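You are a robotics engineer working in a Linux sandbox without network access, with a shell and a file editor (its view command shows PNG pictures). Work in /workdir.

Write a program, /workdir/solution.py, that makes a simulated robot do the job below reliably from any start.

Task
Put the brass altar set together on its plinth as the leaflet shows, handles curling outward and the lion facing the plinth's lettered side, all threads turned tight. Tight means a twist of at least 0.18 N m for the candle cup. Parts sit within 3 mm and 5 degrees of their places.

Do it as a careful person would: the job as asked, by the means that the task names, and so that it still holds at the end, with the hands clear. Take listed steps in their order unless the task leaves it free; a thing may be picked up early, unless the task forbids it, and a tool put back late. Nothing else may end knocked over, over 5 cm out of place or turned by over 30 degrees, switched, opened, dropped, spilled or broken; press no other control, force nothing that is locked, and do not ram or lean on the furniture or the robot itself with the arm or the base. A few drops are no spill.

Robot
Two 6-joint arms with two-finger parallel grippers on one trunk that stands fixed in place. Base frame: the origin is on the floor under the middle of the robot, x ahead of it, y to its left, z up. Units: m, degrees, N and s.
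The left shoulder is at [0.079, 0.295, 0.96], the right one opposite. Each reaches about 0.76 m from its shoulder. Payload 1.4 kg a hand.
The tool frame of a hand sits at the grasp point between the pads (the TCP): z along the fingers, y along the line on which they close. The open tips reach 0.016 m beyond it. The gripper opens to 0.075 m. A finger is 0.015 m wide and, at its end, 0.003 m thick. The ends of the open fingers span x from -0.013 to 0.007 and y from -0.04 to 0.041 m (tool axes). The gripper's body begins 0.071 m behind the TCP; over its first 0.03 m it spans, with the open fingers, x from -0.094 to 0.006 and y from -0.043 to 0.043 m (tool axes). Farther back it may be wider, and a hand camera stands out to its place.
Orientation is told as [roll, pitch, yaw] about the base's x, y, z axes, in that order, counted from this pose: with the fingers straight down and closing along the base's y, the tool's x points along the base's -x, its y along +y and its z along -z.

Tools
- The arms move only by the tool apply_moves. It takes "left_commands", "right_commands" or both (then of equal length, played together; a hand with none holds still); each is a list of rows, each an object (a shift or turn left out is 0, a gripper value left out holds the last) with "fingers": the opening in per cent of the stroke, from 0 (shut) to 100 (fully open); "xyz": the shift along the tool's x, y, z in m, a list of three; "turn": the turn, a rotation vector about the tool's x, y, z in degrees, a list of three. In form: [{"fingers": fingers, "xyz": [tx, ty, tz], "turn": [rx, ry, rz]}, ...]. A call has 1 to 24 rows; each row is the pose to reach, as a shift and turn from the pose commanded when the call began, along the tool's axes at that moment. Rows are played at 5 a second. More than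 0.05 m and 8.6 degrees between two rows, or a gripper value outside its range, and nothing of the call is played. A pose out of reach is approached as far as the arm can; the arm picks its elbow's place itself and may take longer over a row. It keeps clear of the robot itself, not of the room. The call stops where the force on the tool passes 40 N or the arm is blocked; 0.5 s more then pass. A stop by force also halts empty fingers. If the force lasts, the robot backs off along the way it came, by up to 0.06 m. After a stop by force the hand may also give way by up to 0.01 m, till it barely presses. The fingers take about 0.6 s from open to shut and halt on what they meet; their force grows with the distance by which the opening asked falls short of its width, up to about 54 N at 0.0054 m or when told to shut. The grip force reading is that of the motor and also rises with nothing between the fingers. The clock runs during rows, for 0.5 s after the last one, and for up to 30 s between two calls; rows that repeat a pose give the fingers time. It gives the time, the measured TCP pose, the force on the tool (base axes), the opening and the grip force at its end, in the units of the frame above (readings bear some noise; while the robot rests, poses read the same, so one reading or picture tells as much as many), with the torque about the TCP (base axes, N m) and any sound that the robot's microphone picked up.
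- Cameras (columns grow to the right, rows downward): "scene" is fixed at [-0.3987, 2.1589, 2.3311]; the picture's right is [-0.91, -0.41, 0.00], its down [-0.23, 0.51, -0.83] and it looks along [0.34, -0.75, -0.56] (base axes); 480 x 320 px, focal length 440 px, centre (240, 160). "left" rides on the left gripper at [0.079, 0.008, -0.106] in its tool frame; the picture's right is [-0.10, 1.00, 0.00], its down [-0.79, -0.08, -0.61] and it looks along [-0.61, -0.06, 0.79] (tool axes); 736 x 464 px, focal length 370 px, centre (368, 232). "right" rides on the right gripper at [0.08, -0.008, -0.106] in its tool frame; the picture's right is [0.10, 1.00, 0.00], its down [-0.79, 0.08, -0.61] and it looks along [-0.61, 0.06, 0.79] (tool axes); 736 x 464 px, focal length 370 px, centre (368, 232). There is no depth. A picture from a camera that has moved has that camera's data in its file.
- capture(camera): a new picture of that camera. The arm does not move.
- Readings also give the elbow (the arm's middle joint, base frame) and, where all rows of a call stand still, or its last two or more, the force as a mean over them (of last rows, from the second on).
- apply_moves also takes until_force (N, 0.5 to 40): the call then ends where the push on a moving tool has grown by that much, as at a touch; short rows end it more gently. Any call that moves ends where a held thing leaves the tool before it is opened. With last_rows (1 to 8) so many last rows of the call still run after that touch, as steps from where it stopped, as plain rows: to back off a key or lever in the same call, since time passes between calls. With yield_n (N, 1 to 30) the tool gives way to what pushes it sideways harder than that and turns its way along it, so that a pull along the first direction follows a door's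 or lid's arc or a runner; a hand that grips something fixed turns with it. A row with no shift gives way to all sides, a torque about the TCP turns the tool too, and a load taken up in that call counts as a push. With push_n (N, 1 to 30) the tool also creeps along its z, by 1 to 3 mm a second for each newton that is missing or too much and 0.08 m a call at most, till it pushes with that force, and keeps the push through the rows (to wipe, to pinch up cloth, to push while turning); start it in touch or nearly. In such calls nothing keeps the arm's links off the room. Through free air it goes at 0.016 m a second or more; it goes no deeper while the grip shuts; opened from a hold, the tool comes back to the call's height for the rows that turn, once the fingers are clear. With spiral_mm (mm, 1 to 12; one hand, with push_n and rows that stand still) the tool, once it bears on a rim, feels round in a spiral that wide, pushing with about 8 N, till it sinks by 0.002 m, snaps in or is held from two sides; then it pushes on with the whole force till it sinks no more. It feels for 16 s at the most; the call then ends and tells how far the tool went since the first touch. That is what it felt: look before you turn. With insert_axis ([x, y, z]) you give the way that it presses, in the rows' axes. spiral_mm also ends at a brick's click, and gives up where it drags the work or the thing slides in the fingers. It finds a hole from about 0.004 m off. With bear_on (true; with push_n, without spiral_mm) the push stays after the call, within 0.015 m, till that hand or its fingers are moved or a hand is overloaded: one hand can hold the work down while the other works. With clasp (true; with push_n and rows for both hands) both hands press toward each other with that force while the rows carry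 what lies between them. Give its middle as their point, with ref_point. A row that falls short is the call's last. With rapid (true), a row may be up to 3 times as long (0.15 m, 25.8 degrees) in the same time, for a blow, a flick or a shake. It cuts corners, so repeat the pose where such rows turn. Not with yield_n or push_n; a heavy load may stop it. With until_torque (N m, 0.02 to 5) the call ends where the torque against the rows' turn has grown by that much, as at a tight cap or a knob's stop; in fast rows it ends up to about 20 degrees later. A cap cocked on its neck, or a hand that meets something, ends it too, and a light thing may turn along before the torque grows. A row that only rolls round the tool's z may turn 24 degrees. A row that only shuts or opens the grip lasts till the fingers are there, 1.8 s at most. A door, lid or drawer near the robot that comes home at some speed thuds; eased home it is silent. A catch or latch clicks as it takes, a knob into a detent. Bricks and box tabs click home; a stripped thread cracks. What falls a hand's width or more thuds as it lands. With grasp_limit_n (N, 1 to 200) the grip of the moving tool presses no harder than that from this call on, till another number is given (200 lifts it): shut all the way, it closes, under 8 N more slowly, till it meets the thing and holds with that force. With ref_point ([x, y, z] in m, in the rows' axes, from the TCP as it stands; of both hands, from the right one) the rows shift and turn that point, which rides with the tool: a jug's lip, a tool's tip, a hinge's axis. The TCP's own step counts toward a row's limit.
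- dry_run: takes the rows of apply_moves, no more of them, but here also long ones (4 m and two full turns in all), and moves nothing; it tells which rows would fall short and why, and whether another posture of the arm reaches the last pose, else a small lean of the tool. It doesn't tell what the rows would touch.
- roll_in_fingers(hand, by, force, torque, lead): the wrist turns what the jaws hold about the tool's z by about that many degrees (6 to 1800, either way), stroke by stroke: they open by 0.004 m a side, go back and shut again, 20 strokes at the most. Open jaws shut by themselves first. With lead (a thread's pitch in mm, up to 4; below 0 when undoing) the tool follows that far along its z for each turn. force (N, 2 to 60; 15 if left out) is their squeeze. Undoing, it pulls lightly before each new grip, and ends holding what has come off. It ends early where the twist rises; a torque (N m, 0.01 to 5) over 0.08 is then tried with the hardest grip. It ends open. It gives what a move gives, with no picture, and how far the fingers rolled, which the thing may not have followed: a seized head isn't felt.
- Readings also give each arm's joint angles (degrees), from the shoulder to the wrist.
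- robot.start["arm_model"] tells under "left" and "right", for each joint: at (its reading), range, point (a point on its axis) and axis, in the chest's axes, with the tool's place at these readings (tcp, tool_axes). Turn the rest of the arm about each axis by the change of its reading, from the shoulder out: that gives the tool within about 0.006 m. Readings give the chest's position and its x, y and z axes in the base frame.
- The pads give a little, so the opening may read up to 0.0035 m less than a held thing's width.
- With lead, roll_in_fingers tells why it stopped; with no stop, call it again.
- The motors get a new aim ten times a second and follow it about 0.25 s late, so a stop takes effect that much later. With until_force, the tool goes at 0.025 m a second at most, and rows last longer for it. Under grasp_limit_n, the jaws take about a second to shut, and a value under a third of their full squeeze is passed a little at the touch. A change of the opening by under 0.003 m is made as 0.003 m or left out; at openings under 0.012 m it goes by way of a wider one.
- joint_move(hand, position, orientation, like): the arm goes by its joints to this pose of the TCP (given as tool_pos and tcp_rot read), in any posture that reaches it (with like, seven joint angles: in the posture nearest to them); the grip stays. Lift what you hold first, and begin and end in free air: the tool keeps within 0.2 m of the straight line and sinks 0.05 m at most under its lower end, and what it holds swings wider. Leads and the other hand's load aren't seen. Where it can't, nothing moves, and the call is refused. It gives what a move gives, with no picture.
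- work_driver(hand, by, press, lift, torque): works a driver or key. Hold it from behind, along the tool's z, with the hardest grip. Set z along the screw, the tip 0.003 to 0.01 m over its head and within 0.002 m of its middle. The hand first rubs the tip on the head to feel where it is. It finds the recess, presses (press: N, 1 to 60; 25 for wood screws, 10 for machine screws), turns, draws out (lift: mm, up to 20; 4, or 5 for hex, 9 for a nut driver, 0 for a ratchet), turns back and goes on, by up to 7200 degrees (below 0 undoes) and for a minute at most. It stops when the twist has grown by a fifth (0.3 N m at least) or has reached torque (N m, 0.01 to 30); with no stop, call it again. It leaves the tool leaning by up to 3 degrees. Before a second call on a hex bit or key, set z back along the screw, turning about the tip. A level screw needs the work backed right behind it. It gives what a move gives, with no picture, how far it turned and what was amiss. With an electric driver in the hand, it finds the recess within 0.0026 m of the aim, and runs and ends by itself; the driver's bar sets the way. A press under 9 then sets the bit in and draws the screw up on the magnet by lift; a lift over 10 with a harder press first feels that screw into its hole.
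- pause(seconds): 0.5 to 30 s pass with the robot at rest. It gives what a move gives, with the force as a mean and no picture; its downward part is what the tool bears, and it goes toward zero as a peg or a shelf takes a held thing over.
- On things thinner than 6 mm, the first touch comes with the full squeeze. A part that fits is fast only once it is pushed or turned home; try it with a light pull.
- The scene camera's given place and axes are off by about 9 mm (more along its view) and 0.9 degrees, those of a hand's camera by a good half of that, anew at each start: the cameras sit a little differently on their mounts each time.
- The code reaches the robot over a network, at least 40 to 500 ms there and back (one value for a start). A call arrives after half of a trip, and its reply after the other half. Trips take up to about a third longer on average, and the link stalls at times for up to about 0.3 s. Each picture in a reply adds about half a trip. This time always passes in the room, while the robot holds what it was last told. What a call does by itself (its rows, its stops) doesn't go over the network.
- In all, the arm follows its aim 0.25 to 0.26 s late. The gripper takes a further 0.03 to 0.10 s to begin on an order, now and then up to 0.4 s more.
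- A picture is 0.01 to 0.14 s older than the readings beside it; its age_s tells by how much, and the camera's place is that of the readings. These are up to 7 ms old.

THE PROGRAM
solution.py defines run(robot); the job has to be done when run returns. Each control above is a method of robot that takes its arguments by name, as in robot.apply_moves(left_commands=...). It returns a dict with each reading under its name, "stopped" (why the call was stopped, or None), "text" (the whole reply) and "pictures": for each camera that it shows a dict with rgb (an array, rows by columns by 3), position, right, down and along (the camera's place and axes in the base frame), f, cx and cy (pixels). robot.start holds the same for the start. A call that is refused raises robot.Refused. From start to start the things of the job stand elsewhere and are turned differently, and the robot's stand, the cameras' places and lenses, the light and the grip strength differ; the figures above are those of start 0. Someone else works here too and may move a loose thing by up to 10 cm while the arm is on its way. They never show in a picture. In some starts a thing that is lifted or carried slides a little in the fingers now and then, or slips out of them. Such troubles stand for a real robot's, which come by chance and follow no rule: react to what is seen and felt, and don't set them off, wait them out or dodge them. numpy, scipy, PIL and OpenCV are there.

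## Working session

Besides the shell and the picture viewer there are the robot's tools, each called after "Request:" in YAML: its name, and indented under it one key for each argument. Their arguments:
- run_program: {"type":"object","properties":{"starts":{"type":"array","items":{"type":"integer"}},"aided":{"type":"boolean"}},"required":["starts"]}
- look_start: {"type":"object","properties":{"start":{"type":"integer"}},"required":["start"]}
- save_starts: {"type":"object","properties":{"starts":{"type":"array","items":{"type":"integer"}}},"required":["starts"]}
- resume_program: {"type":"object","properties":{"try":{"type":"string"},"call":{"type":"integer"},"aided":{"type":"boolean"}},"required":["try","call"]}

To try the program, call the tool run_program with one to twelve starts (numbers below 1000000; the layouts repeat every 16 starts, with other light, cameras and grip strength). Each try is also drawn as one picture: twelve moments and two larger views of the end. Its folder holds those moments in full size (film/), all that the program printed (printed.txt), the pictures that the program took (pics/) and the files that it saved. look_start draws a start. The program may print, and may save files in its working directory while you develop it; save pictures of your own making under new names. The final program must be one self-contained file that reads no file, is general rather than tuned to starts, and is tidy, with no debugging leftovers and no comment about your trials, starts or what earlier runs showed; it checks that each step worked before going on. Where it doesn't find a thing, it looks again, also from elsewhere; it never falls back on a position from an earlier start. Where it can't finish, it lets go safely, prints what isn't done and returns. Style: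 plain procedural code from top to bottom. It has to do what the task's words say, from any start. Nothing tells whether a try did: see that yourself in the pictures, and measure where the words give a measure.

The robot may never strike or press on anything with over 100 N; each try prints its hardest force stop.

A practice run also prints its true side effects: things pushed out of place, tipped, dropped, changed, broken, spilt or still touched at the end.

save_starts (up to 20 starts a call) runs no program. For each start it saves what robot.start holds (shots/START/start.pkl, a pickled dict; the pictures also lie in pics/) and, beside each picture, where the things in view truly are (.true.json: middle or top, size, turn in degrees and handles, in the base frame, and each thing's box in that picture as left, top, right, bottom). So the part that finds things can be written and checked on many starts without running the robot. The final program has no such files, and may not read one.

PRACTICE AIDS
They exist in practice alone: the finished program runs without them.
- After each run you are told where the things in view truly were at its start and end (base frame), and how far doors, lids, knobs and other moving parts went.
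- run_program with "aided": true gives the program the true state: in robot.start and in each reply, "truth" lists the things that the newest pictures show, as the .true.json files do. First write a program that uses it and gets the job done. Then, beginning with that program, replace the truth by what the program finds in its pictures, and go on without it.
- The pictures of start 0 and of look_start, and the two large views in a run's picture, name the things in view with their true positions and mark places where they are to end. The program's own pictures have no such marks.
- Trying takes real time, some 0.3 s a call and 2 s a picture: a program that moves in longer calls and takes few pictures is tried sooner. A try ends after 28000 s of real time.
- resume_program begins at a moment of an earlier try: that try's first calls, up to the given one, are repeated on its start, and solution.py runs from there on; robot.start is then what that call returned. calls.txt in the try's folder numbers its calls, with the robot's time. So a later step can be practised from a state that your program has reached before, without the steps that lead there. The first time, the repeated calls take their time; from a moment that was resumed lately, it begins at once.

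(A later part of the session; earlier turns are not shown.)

View /workdir/tmp/m.png

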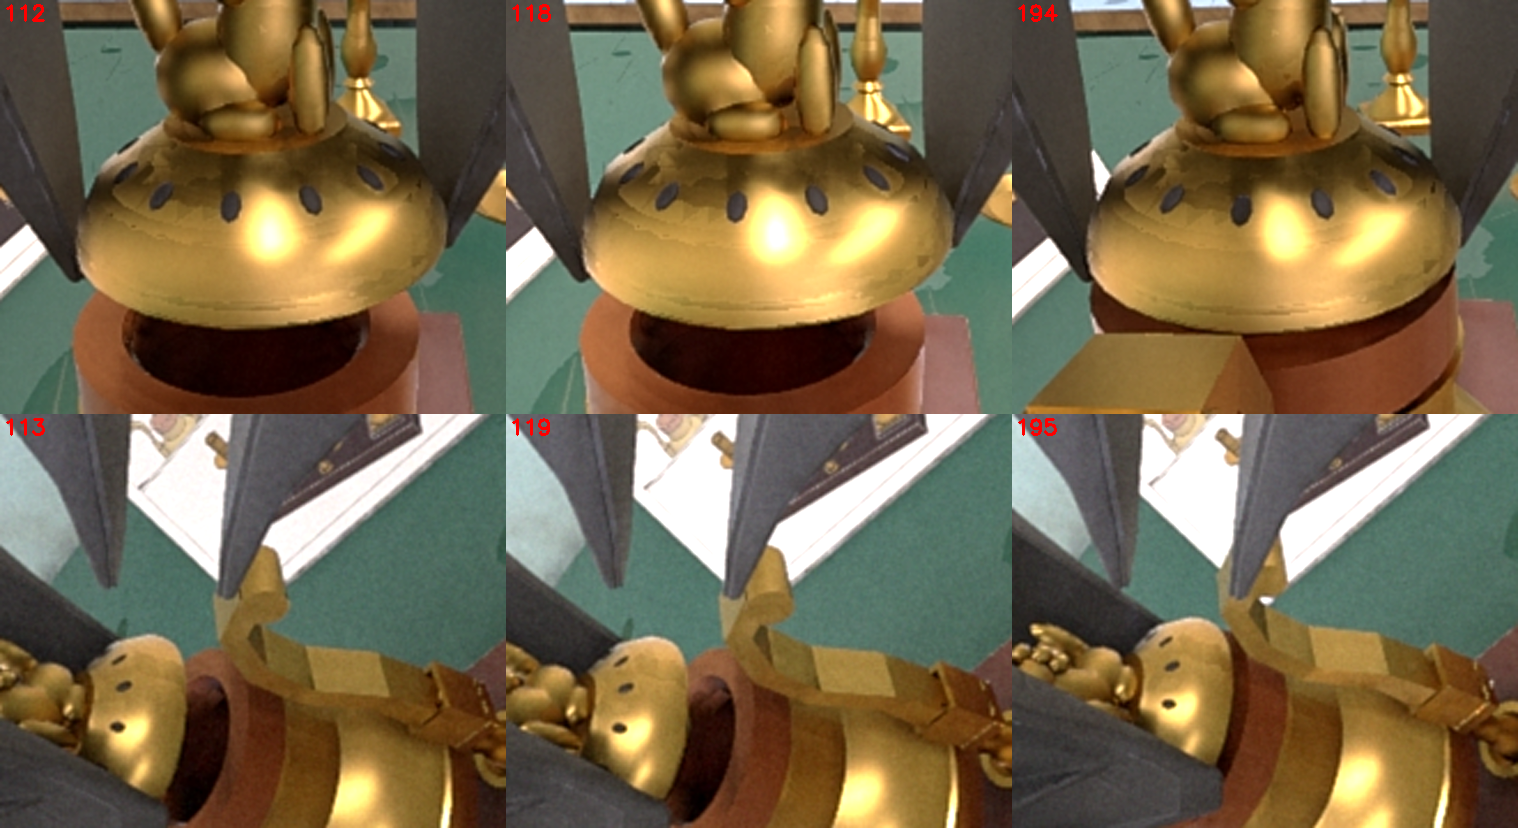

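```bash
cd /workdir && ls && ls old | tail -5 && cmp solution.py old/final_059.py && echo same && wc -l solution.py && cat dev/p9_run.py
```

```text
data
dev
old
pics
runs
shots
solution.py
start0
tmp
dev_056
dev_059
final_059.py
p3_vision.py
v1
same
2420 solution.py
# ---------------------------------------------------------------- recovering


def forget(name):
    trace("forget", name)  # DEV
    for part in with_riders(name):
        del FRAMES[part]


def put_away(hand):
    """Set whatever a hand holds down by feel: on a free spot, else where it was taken from, else straight below."""
    name = held(hand)
    if holds(hand):
        model, turns = FRAMES[name]["model"], turn("z", np.arange(0, 360, 15)) @ pose(world(name)[:3, :3])
        low = apply(turns[0], model["hull"])[:, 2].min() - apply(turns[0], model["centre"])[2]
        spots = free_spots(name, 20) + [STATE["taken_from"]]
        poses = combine(shift(*np.transpose(spots)), shift(z=-low), turns, shift(*-model["centre"]))
        widths = np.full(len(poses), ARMS[hand]["width"])
        costs = stance_costs(hand, tool_for(name, shift(z=0.01) @ poses), widths, name, 0.05)
        costs += np.linalg.norm((poses - world(name))[:, :3, 3], axis=1) + np.arange(len(poses)) / len(poses)
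        T = shift(z=table_height() - apply(world(name), model["hull"])[:, 2].min()) @ world(name)
        if np.isfinite(costs.min()):
            T = poses[costs.argmin()]
            park(other(hand))
            travel(hand, tool_for(name, shift(z=0.06) @ T))
        lower(hand, name, T, 0.048, -0.02)
    put(name, world(name), "table")
    STATE["doubted"].add(name)
    let_go(hand)


def refind_plinth(views):
    """Make sure of the plinth's place, and search for it if it has been moved."""
    riders = with_riders("plinth")
    if sum(lock_on(dict(view), riders) for view in views) > 1 and "plinth" not in STATE["doubted"]:
        return
    sightings = sight_plinth(views)
    if sightings:
        seen = np.median([T for _, T in sightings], 0)
        put("plinth", shift(*seen[:2, 3], table_height()) @ turn("z", heading(seen[:, 0])), "table")
        fit([dict(view) for view, _ in sightings], riders, {"plinth": ON_TABLE}, (6.0, 4.0, 2.5, 1.6), 0.4)


def confirm(views, name, T):
    """Whether a part is to be seen at or near a pose; if so it is taken to be there."""
    frame = FRAMES.get(name)
    add_frame(name, "table", inverse(world("table")) @ T, PARTS[name])
    share, count, _ = best_fit(views, name, [T], 4 * ANYHOW)
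    trace("  confirm", name, share, count)  # DEV
    if share > 0.7 and count > 40:
        put(name, world(name), "table")
        return True
    FRAMES.pop(name)
    FRAMES.update({name: frame} if frame else {})
    return False


def review(views):
    """Check every part against a round of views, and search them for those that are not where they were."""
    refind_plinth(views)
    trusted = [name for name in known() if name not in STATE["doubted"]]
    views = [view for view in views if lock_on(view, trusted + PLINTH)]
    if not views:
        return False
    free = {"plinth": LYING, **{name: looseness(name) for name in known()}}
    found = fit(views, known() + PLINTH, free, (2.5, 1.6, 1.0), 0.3)
    trace("review", len(views), " ".join("%s %.2f/%d" % (n, f[0], f[1]) for n, f in found.items()))  # DEV
    STATE["doubted"].update(name for name in known() if amiss(found, name))
    for name in PARTS:
        if name in FRAMES and name in STATE["doubted"]:
            if confirm(views, name, world(name)):
                STATE["doubted"].discard(name)
            else:
                STATE["last_seen"][name] = centre_of(name)
                forget(name)
        if not seated(name) and PLACES[name][0] in FRAMES:
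            if name not in FRAMES and confirm(views, name, goal_of(name)) and height_over_place(name) < -0.004:
                forget(name)
            if name in FRAMES and sits_well(name):
                count_as_seated(name)
    identify(views)
    for name in known():
        if FRAMES[name]["parent"] == "table":
            lay_down(name)
    STATE["doubted"].clear()
    return not missing()


def uncover():
    """Set aside a loose part that lies where a missing one was last seen."""
    spots = [spot for name, spot in STATE["last_seen"].items() if name not in FRAMES]
    clear_away(part for part in known() if FRAMES[part]["parent"] == "table"
               and any(np.hypot(*(centre_of(part) - spot)[:2]) < 0.08 for spot in spots))


def survey():
    """Look over the whole table: from where the hands stand, then from other places each time."""
    attempt, sought = STATE["surveys"], missing()
    STATE["surveys"] += 1
    nudge_all(SIDES, -np.array([FRAMES[hand]["drift"] for hand in SIDES]))
    for hand in SIDES:
        if held(hand):
            put_away(hand)
        move_fingers(hand, STROKE)
    if not review([look(hand) for hand in SIDES] + look_round("left", attempt) + look_round("right", attempt)):
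        if sought:
            uncover()
        raise Setback("the %s cannot be found" % (" and the ".join(missing()) or "plinth"))


# ---------------------------------------------------------------- the job


def carry_out(name, move):
    """Take a part and carry it as far as one planned move goes."""
    hand = move["grip"]["hand"]
    trace("MOVE", name, hand, move["to"], move["cost"], 1e3 * move["grip"]["width"], 180 - lean(world(name) @ move["grip"]["grasp"]), 180 - lean(move["pose"] @ move["grip"]["grasp"]))  # DEV
    if held(hand) != name:
        take(name, move["grip"])
    if move["to"] == "table":
        set_down(hand, name, move["pose"])
    elif move["to"] == "other hand":
        park(other(hand))
        travel(hand, tool_for(name, move["pose"]))
        check_held([hand], name)
        take(name, move["taker"])
    else:
        seat(hand, name, move["pose"])


def clear_away(parts):
    """Set the first of these parts aside that can be moved, or else something that sits loosely on it."""
    for base in parts:
        loose = [part for part in ("ash cup", "lid", "handle 2", "handle 1") if part in with_riders(base)]
        for part in dict.fromkeys([base] + loose):
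            move = plan(part, taking_costs(part))
            if np.isfinite(move["cost"]) and STATE["cleared"].count(part) < 2:
                trace("CLEAR", part)  # DEV
                STATE["cleared"].append(part)
                carry_out(part, move)
                return True
    return False


def make_way(name):
    """Draw a part that no grip can take to a handier place, or clear away what hinders. Tells whether it did."""
    hand, T, pull = drawing_stroke(name)
    if not (hand and can_take(name, shift(*pull) @ world(name))):
        if clear_away(part for part in neighbours(name) if without(part, can_take, name, world(name))):
            return True
    if not hand:
        return clear_away(part for part in neighbours(name)
                          if not seated(part) or without(part, drawing_stroke, name)[0])
    trace("DRAW", name, hand, 180 - lean(T), pull * 1e3, apply(world(name), MODELS[PARTS[name]]["centre"]) * 1e3)  # DEV
    draw_nearer(name, hand, T, pull)
    return True


def unfinished():
    return [name for name in PARTS if not seated(name) or PARTS[name] == "candle cup" and name not in STATE["tight"]]


def next_step():
    """Do the next thing that the leaflet asks for, or first fetch a part that it would put out of reach."""
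    left, holding = unfinished(), [held(hand) for hand in SIDES if held(hand)]
    checkpoint(left[0], globals())  # DEV
    if holding not in ([], left[:1]) or any(held(hand) and not holds(hand) for hand in SIDES):
        return survey()
    if holding:
        check_held([FRAMES[left[0]]["parent"]], left[0])
    if seated(left[0]):
        return screw_tight(left[0])
    for k, name in enumerate(left):
        if k and not holding and not seated(name) and past_front(name):
            move = plan_ahead(name, left[:k])
            if move and np.isfinite(move["cost"]):
                return carry_out(name, move)
            if move and make_way(name):
                return None
    move = plan(left[0])
    if np.isfinite(move["cost"]):
        carry_out(left[0], move)
    elif holding or not make_way(left[0]):
        raise Lost(left[0], "cannot be brought to its place from where it seems to be")


def get_bearings(robot):
    """Calibrate from a round of views, taken anew from elsewhere where that fails. Tells whether it worked."""
    for attempt in range(4):
        FRAMES.clear()
        set_up_arms(robot)
        try:
            for hand in SIDES:
                move_fingers(hand, STROKE)
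            calibrate(look_round("left", attempt) + look_round("right", attempt))
            pair_off()
            return True
        except Exception as trouble:
            trace("SETBACK", traceback.format_exc())  # DEV
            print("Setback:", trouble)
    return False


def assemble():
    """Work through the leaflet, looking the table over anew whenever something is in doubt, and at the end."""
    setbacks, unsure = [], False
    for _ in range(90):
        try:
            if unsure or missing() or STATE["doubted"] or not unfinished():
                survey()
                unsure = False
                if not unfinished():
                    return
            else:
                next_step()
        except Exception as trouble:
            trace("SETBACK", trouble if isinstance(trouble, Setback) else traceback.format_exc())  # DEV
            print("Setback:", trouble)
            setbacks.append(unfinished()[:1])
            if isinstance(trouble, Lost):
                STATE["doubted"].add(trouble.name)
            unsure = unsure or not isinstance(trouble, Setback) or setbacks.count(setbacks[-1]) % 3 == 0
            if len(setbacks) > 20 or setbacks.count(setbacks[-1]) > 12:
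                return


def withdraw():
    """Set down what the hands still hold, and draw both arms back."""
    for action, hand in [(put_away, hand) for hand in SIDES if held(hand)] + [(park, hand) for hand in SIDES]:
        try:
            action(hand)
        except Exception as trouble:
            print("Setback:", trouble)


def run(robot):
    build_models()
    STATE.update(failures=[], cleared=[], last_seen={}, tight=set(), doubted=set(), surveys=0,
                 random=np.random.default_rng(0))
    robot = Spy(robot)  # DEV
    if resumed(robot, globals()): experiment(globals()) or assemble()  # DEV
    else:  # DEV
     if get_bearings(robot):  # DEV
        assemble()  # DEV
    #FINAL if get_bearings(robot):
    #FINAL     assemble()
    withdraw()
    print("Not done: " + ", ".join(unfinished()) if unfinished() else "The altar set is put together.")
```

```bash
cd /workdir && cat dev/p8_skills.py
```

```text
# ---------------------------------------------------------------- watching the work

NEARBY = np.eye(6) * np.radians(0.45) ** 2
IN_HAND = spread(2.5, 1.5, 2.5, 2.5, 4, 2.5)
LYING = spread(3, 3, 0.5, 0.6, 0.6, 2.5)
SEATED = spread(0.7, 0.7, 0.5, 0.5, 0.5, 1.5)
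ANYHOW = spread(2.5, 2.5, 2.5, 2.5, 2.5, 4)


def looseness(name):
    """How far a thing may be from where it is thought to be."""
    parent = FRAMES[name]["parent"]
    return IN_HAND if parent in SIDES else LYING if parent == "table" else SEATED


def search(views, ground, focus, cov, scale):
    """Bring the looking arms, then the part in focus, then the arm that holds it near to what the views show."""
    holder, group = FRAMES[focus]["parent"], with_riders(focus)
    for view in views:
        seek([view], ground, {view["hand"]: NEARBY}, scale, 300, 5)
    seek([view for view in views if view["hand"] == holder] or views, group, {focus: cov}, 2 * scale, 400, 6)
    if holder in SIDES and len(views) > 1:
        seek(views, ground + group, {holder: NEARBY}, scale, 300, 5)


def observe(hands, focus, wide=False, cov=None):
    """Correct the looking arms and the things in sight by fresh pictures. Returns what fit does.

    A wide look starts from several guesses and keeps the one that agrees best."""
    views, cov = [look(hand) for hand in hands], looseness(focus) if cov is None else cov
    dump(views, focus, (wide, cov), globals())  # DEV
    near = [name for name in known() if np.linalg.norm((world(name) - world(focus))[:3, 3]) < 0.22]
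    ground = [name for name in near if lineage(name)[-1] == "table" and focus not in lineage(name)]
    free = {**{hand: NEARBY for hand in hands}, **{name: looseness(name) for name in ground}, focus: cov}
    before, results = snapshot(), []
    for scale in (0, 0.6, 1.0, 2.0) if wide else (0,):
        roll_back(before)
        if scale >= 1:
            nudge_all(hands, -np.array([FRAMES[hand]["drift"] for hand in hands]))
        if scale:
            search(views, ground + PLINTH, focus, cov, scale)
        found = fit(views, ground + with_riders(focus) + PLINTH, free, (4.0, 2.5, 1.6, 1.0))
        strain = sum(FRAMES[name]["drift"] @ np.linalg.solve(free[name], FRAMES[name]["drift"]) for name in free)
        score = agreement(found) + 0.5 * found[focus][0] + 0.3 * found[focus][2] - 0.001 * strain
        results.append((score, found, snapshot()))
        if len(results) > 1 and not any(share < 0.65 and count > 30 for share, count, _ in found.values()):
            break
    _, found, frames = max(results, key=lambda result: result[0])
    roll_back(frames)
    trace("  see", np.array([r[0] for r in results]), " ".join("%s %.2f/%d" % (n, f[0], f[1]) for n, f in found.items() if f[1]), *[np.degrees(FRAMES[h]["drift"]) for h in hands], FRAMES[focus]["drift"] * [1e3, 1e3, 1e3, 57, 57, 57])  # DEV
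    snap(views, focus, globals())  # DEV
    return found


def amiss(found, name, least=40):
    """Whether a fit had enough of a thing in view to tell that it is not there, nor what sits on it."""
    riders = [share for part, (share, count, _) in found.items() if name in lineage(part)[1:] and count > 25]
    return name in found and found[name][1] > least and max(riders + [found[name][0]]) < 0.45


def make_sure(hands, name, base=None, wide=False, cov=None):
    """Observe a part. It is lost, or what it is to sit on, if a second and wider look misses it too."""
    before = snapshot()
    for wider in (wide, True):
        found = observe(hands, name, wider, cov)
        if not amiss(found, name, 10) and not amiss(found, base):
            return
        roll_back(before)
    raise Lost(name if amiss(found, name, 10) else base, "is not where it should be")


def watch(hand, target, tools):
    """Bring the other hand's camera to see where a hand works. Returns the hands that can look."""
    T = watching_pose(other(hand), target, np.array(tools))
    if T is None:
        return [hand]
    travel(other(hand), T)
    return [hand, other(hand)]


# ---------------------------------------------------------------- taking and releasing


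def holds(hand):
    """Whether there is something between the shut fingers."""
    return ARMS[hand]["opening"] > 0.002


def approach(hand, name, aim, width):
    """Bring open fingers round a part; aim gives the tool's pose for the part as it is seen."""
    move_fingers(hand, opening_for(width))
    travel(hand, aim() @ shift(z=-BACK_OFF))
    for back in (BACK_OFF, 0.024):
        settle(hand, aim() @ shift(z=-back), 0.004)
        before = aim()
        make_sure([hand], name, wide=back == BACK_OFF)
        if gap(before, aim())[0] > 0.008:
            raise Setback("the %s is not quite where it was" % name)
    for back in (0.018, 0.006):
        settle(hand, aim() @ shift(z=-back), 0.0015, 2)
    settle(hand, aim(), 0.0012, 3)
    trace("grasp error", to_twist(inverse(aim()) @ world(hand)) * [1e3, 1e3, 1e3, 57, 57, 57])  # DEV


def grip_on(hand, name, width):
    ARMS[hand]["width"] = width
    move_fingers(hand, 0)
    trace("closed", 1e3 * ARMS[hand]["opening"], 1e3 * width, STATE["reply"][hand + "_grasp_force"])  # DEV
    if not holds(hand) or abs(ARMS[hand]["opening"] - width) > 0.0055:
        let_go(hand)
        raise Setback("the fingers did not close on the %s" % name)
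    ARMS[hand]["width"] = max(width, ARMS[hand]["opening"])


def take(name, grip):
    """Grip a part, from where it lies or from the other hand."""
    hand, grasp, giver, lift = grip["hand"], grip["grasp"], FRAMES[name]["parent"], lift_for(name)
    if giver not in SIDES:
        park(other(hand))
    STATE["failures"].append((name, hand, grip["listed"]))
    approach(hand, name, lambda: world(name) @ grasp, grip["width"])
    grip_on(hand, name, grip["width"])
    STATE["failures"].pop()
    T = world(name)
    put(name, shift(*(inverse(world(hand)) @ T @ grasp)[1, 3] * -world(hand)[:3, 1]) @ T, hand)
    if giver in SIDES:
        let_go(giver)
    else:
        STATE["taken_from"] = np.r_[centre_of(name)[:2], apply(T, FRAMES[name]["model"]["hull"])[:, 2].min()]
        glide(hand, shift(z=lift) @ world(hand), 0.008)
    check_held([hand], name)


def check_held(hands, name):
    """See how a part sits in the fingers of the first hand; it may have swung round or slid down between them."""
    hand, before, opening = hands[0], FRAMES[name]["rel"], ARMS[hands[0]]["opening"]
    if not holds(hand):
        raise Lost(name, "has left the fingers")
    try:
        if opening < ARMS[hand]["width"] - 0.0055:
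            raise Lost(name, "is no longer held where it was gripped")
        make_sure(hands, name, wide=True)
    except Lost:
        swung = shift(z=0.007) @ turn("y", np.array([-50, -35, -22, -10, 0, 10, 22, 35, 50])) @ shift(z=-0.007)
        slid = pose(p=-np.outer([0, 15, 30, 45], world(hand)[2, :3]) * MM)
        if best_fit([look(hand)], name, combine(world(hand), swung, slid, before), 4 * IN_HAND)[0] < 0.6:
            put(name, world(hand) @ before, hand)
            raise
    put(name, world(name), hand)
    ARMS[hand]["width"] = np.clip(ARMS[hand]["width"], opening, opening + 0.0035)
    distance, degrees = gap(before, FRAMES[name]["rel"])
    if distance > 0.012 or degrees > 9:
        raise Setback("the %s has slid in the fingers" % name)


def let_go(hand):
    """Open the fingers and draw them back."""
    move_fingers(hand, opening_for(ARMS[hand]["width"]))
    start = world(hand)
    glide(hand, start @ shift(z=-0.016), 0.006)
    glide(hand, start @ shift(z=-BACK_OFF))


def release(hands, name):
    """Let a part go and see where it has come to rest."""
    put(name, world(name), "table")
    let_go(hands[0])
    make_sure(hands, name, wide=True, cov=ANYHOW)
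    put(name, world(name), "table")


# ---------------------------------------------------------------- setting down and seating


def tool_for(name, T):
    return T @ inverse(FRAMES[name]["rel"])


def lower(hand, name, T, clear, floor, circles=()):
    """Lower a held part in small steps that keep it over a pose, till the soft arm's lag tells that it bears.

    It is in free air down to the height clear, and goes no deeper than the height floor. Where it bears too high, it
    is led round in circles of these radii."""
    aim, bias, bearing, circles = world(name), 0.0, 0, list(circles)
    ARMS[hand].pop("aimed", None)
    for _ in range(70):
        now, ring = world(name), []
        off, lag = (now - T)[:3, 3], (now - aim)[2, 3] - bias
        free = off[2] > clear and lag < 0.006
        bias, bearing = np.clip(bias + 0.5 * lag * free, -0.003, 0.003), (bearing + 1) * (lag > 0.0028 and not free)
        trace("  lower", off * 1e3, lag * 1e3, gap(now, T)[1], STATE["reply"][hand + "_ft_force"])  # DEV
        if off[2] < floor or bearing > 1 and (off[2] < 0.0015 or not circles):
            break
        step = 0.0035 if off[2] > clear + 0.01 or 0.006 < off[2] < clear - 0.01 else 0.002
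        if free and off[2] < clear + 0.002 and np.hypot(*off[:2]) > 0.0008:
            step = 0.0004
        gain = 0.45 if free else 0.3 if bearing else 0.15
        R = Rotation.from_rotvec(gain * to_twist(T @ inverse(now))[3:]).as_matrix()
        aim = pose(R @ aim[:3, :3], aim[:3, 3] - np.r_[gain * off[:2], step if free else min(step, 0.0045 - lag)])
        if bearing > 1:
            ring = [shift(*apply(turn("z", a), [circles[0], 0, 0])) @ aim for a in range(0, 361, 40)]
            circles.pop(0)
        if play(hand, tool_for(name, np.array(ring + [aim])), heed=0):
            raise Setback("the %s met something on its way down" % name)
    play(hand, [tool_for(name, shift(z=max(lag - 0.001, 0)) @ aim)], heed=0)


def set_down(hand, name, T):
    """Put a held part on the table."""
    travel(hand, tool_for(name, shift(z=0.02) @ T))
    check_held([hand], name)
    lower(hand, name, T, 0.005, -0.006)
    release([hand], name)
    lay_down(name)


def draw_nearer(name, hand, T, pull):
    """Press shut fingers on a low part and draw it over the table."""
    before = centre_of(name)
    park(other(hand))
    move_fingers(hand, 0)
    travel(hand, shift(z=0.02) @ T)
    settle(hand, shift(z=0.02) @ T, 0.003)
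    make_sure([hand], name, wide=True)
    if np.linalg.norm(centre_of(name) - before) > 0.008:
        raise Setback("the %s is not quite where it was" % name)
    STATE["doubted"].add(name)
    lower(hand, hand + " palm", shift(*centre_of(name) - before) @ T, 0.004, -0.005)
    pressed = shift(z=-0.006) @ world(hand)
    play(hand, between(pressed, shift(*pull) @ pressed, 0.003), heed=0)
    glide(hand, shift(z=0.025) @ world(hand), 0.008)
    put(name, shift(*0.75 * pull) @ world(name), "table")


def height_at_rest(name):
    """A candle cup stays on top of its thread until it is screwed down."""
    return 0.005 * (PARTS[name] == "candle cup")


def height_over_place(name):
    return (inverse(goal_of(name)) @ world(name))[2, 3]


def proper_pose(name):
    """A part's place; for a candle cup, at the height that it has reached on its thread."""
    return goal_of(name) @ shift(z=np.clip(height_over_place(name), 0, height_at_rest(name)))


def sits_well(name):
    kind, T = PARTS[name], proper_pose(name)
    centre, like = MODELS[kind]["centre"], T @ symmetries(kind)
    degrees = lean(inverse(T) @ world(name)) if FOLDS[kind] > 4 else min(gap(world(name), P)[1] for P in like)
    trace("  misfit", name, 1e3 * (apply(world(name), centre) - apply(T, centre)), degrees)  # DEV
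    return np.linalg.norm(centre_of(name) - apply(T, centre)) < 0.003 and degrees < 3.5


def count_as_seated(name):
    put(name, proper_pose(name), PLACES[name][0])
    STATE["tight"].discard(name)


def seat(hand, name, T):
    """Lower a held part into its place, feeling for it anew if it stays on the rim, and let it go there.

    The soft arm strays outward as it sinks, so it aims a little short. A part that has entered a shallow seat but is
    kept up by the fingers is left to slide home."""
    parent, _, depth = PLACES[name]
    rel, random = inverse(world(parent)) @ T, STATE["random"]
    rest, miss = height_at_rest(name), 0.0004 * unit((T - shoulder(hand))[:2, 3])

    def aim(height):
        return shift(z=height) @ world(parent) @ rel
    above = tool_for(name, aim(depth + 0.016))
    park(other(hand))
    travel(hand, above)
    hands = watch(hand, aim(depth)[:3, 3], [tool_for(name, aim(depth)), above, tool_for(name, T) @ shift(z=-BACK_OFF)])
    check_held(hands, name)
    for attempt in range(5):
        settle(hand, tool_for(name, aim(depth + 0.01)), 0.003, 2)
        if not holds(hand):
            raise Lost(name, "has left the fingers")
        make_sure(hands, name, parent)
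        lower(hand, name, shift(*random.normal(-miss, 0.0002 * attempt)) @ aim(rest), depth - rest + 0.0012, 0.001,
              circles=(0.0015, 0.002, 0.0027))
        observe(hands, name)
        trace("seated?", (world(name) - aim(rest))[:3, 3] * 1e3, gap(world(name), aim(0))[1])  # DEV
        off = (world(name) - aim(rest))[:3, 3]
        if off[2] < 0.0025 or attempt and off[2] + 0.002 < depth < 0.01:
            break
        miss = np.clip(0.7 * miss + 0.6 * off[:2], -0.0015, 0.0015)
        glide(hand, shift(z=(aim(depth + 0.016) - world(name))[2, 3]) @ world(hand), 0.005)
        check_held(hands, name)
    else:
        raise Setback("the %s does not go into its place" % name)
    release(hands, name)
    trace("PLACED", name)  # DEV
    if not sits_well(name):
        raise Setback("the %s does not sit well" % name)
    count_as_seated(name)


# ---------------------------------------------------------------- screwing

# The twist that counts as tight, in N m: read twice in a row, or once.
TIGHT, SURELY_TIGHT = 0.26, 0.38
# A stroke is aimed this much too low, so that the candlestick's foot stays down in its frame.
PRESS = 0.004


def twist(hand):
    return STATE["reply"][hand + "_ft_torque"][2]


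def eased(start, end):
    """Angles in runs of 24 rows that begin and end gently, so that the soft arm keeps to its way."""
    runs = int(abs(end - start) / 80) + 1
    return start + (end - start) * (np.arange(runs)[:, None] + np.sin(np.arange(1, 25) * np.pi / 48) ** 2) / runs


def round_cup(name, tool, degrees, height=0.0):
    """A tool pose, given from a cup's foot, turned clockwise about the cup and raised."""
    return shift(*goal_of(name)[:3, 3]) @ shift(z=height) @ turn("z", -degrees) @ tool


def angle_from(hand, tool):
    """How far clockwise a hand stands from a tool pose."""
    return (heading(tool[:, 1]) - heading(world(hand)[:, 1]) + 50) % 360 - 50


def swing(hand, name, tool, end):
    """Lead open fingers round a cup, to an angle from that tool pose. Should one ride up on it, lift it off."""
    for poses in round_cup(name, tool, eased(angle_from(hand, tool), end)):
        if play(hand, poses) or (world(hand) - poses[-1])[2, 3] > 0.007:
            play(hand, [shift(z=0.003) @ world(hand)], heed=0)
            edge_away(hand)
            raise Setback("the %s hand met something on its way round the %s" % (hand, name))
        trace("  swung", 1e3 * (world(hand) - poses[-1])[:3, 3])  # DEV


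def tighten(hand, name, idle, room):
    """Turn a gripped cup on in small steps, by room degrees at most.

    Tells whether the twist has grown enough over its idle reading."""
    tool, twists = shift(*-goal_of(name)[:3, 3]) @ world(hand), [0.0]
    for T in round_cup(name, tool, np.arange(2, min(room, 30), 2)):
        glide(hand, T)
        trace("  twist", twist(hand), idle)  # DEV
        twists.append(twist(hand) - idle)
        if twists[-1] > SURELY_TIGHT or min(twists[-2:]) > TIGHT:
            return True
    return False


def screw_tight(name):
    """Turn a cup that rests on its stud down, stroke by stroke, till it is tight."""
    hand, tool, span, entry = best_stroke(name)
    if hand is None:
        raise Setback("no hand can turn the %s" % name)
    trace("SCREW", hand, span, 180 - lean(tool), entry)  # DEV
    park(other(hand))
    STATE["failures"].append((name, hand, tool))
    approach(hand, name, lambda: round_cup(name, tool, entry), CUP_ROOM)
    angles = eased(0, span).ravel()
    heights = np.r_[1 / 3, 2 / 3, np.ones(len(angles) - 5), 2 / 3, 1 / 3, 0] * -PRESS
    idle, tight = [0.04], False
    for count in range(2400 // span + 3):
        swing(hand, name, tool, 0)
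        if count < 2:
            observe([hand], name)
        settle(hand, round_cup(name, tool, 0), 0.0015, 3)
        grip_on(hand, name, CUP_WIDTH)
        if play(hand, round_cup(name, tool, angles, heights), heed=0, until_torque=0.12):
            tight = tighten(hand, name, np.median(idle), span - angle_from(hand, tool))
        else:
            idle.append(twist(hand))
        trace("  stroke", count, idle[-1], STATE["reply"][hand + "_ft_force"], 1e3 * (world(hand) - round_cup(name, tool, span))[:3, 3])  # DEV
        move_fingers(hand, opening_for(CUP_ROOM))
        if tight:
            break
    swing(hand, name, tool, entry)
    let_go(hand)
    put(name, goal_of(name), PLACES[name][0])
    observe([hand], name, cov=spread(0.5, 0.5, 3, 0.5, 0.5, 1))
    trace("SCREWED", name, tight, height_over_place(name) * 1e3)  # DEV
    if not tight or height_over_place(name) > 0.0025:
        raise Setback("the %s is not yet down and tight" % name)
    STATE["failures"].pop()
    STATE["tight"].add(name)
```

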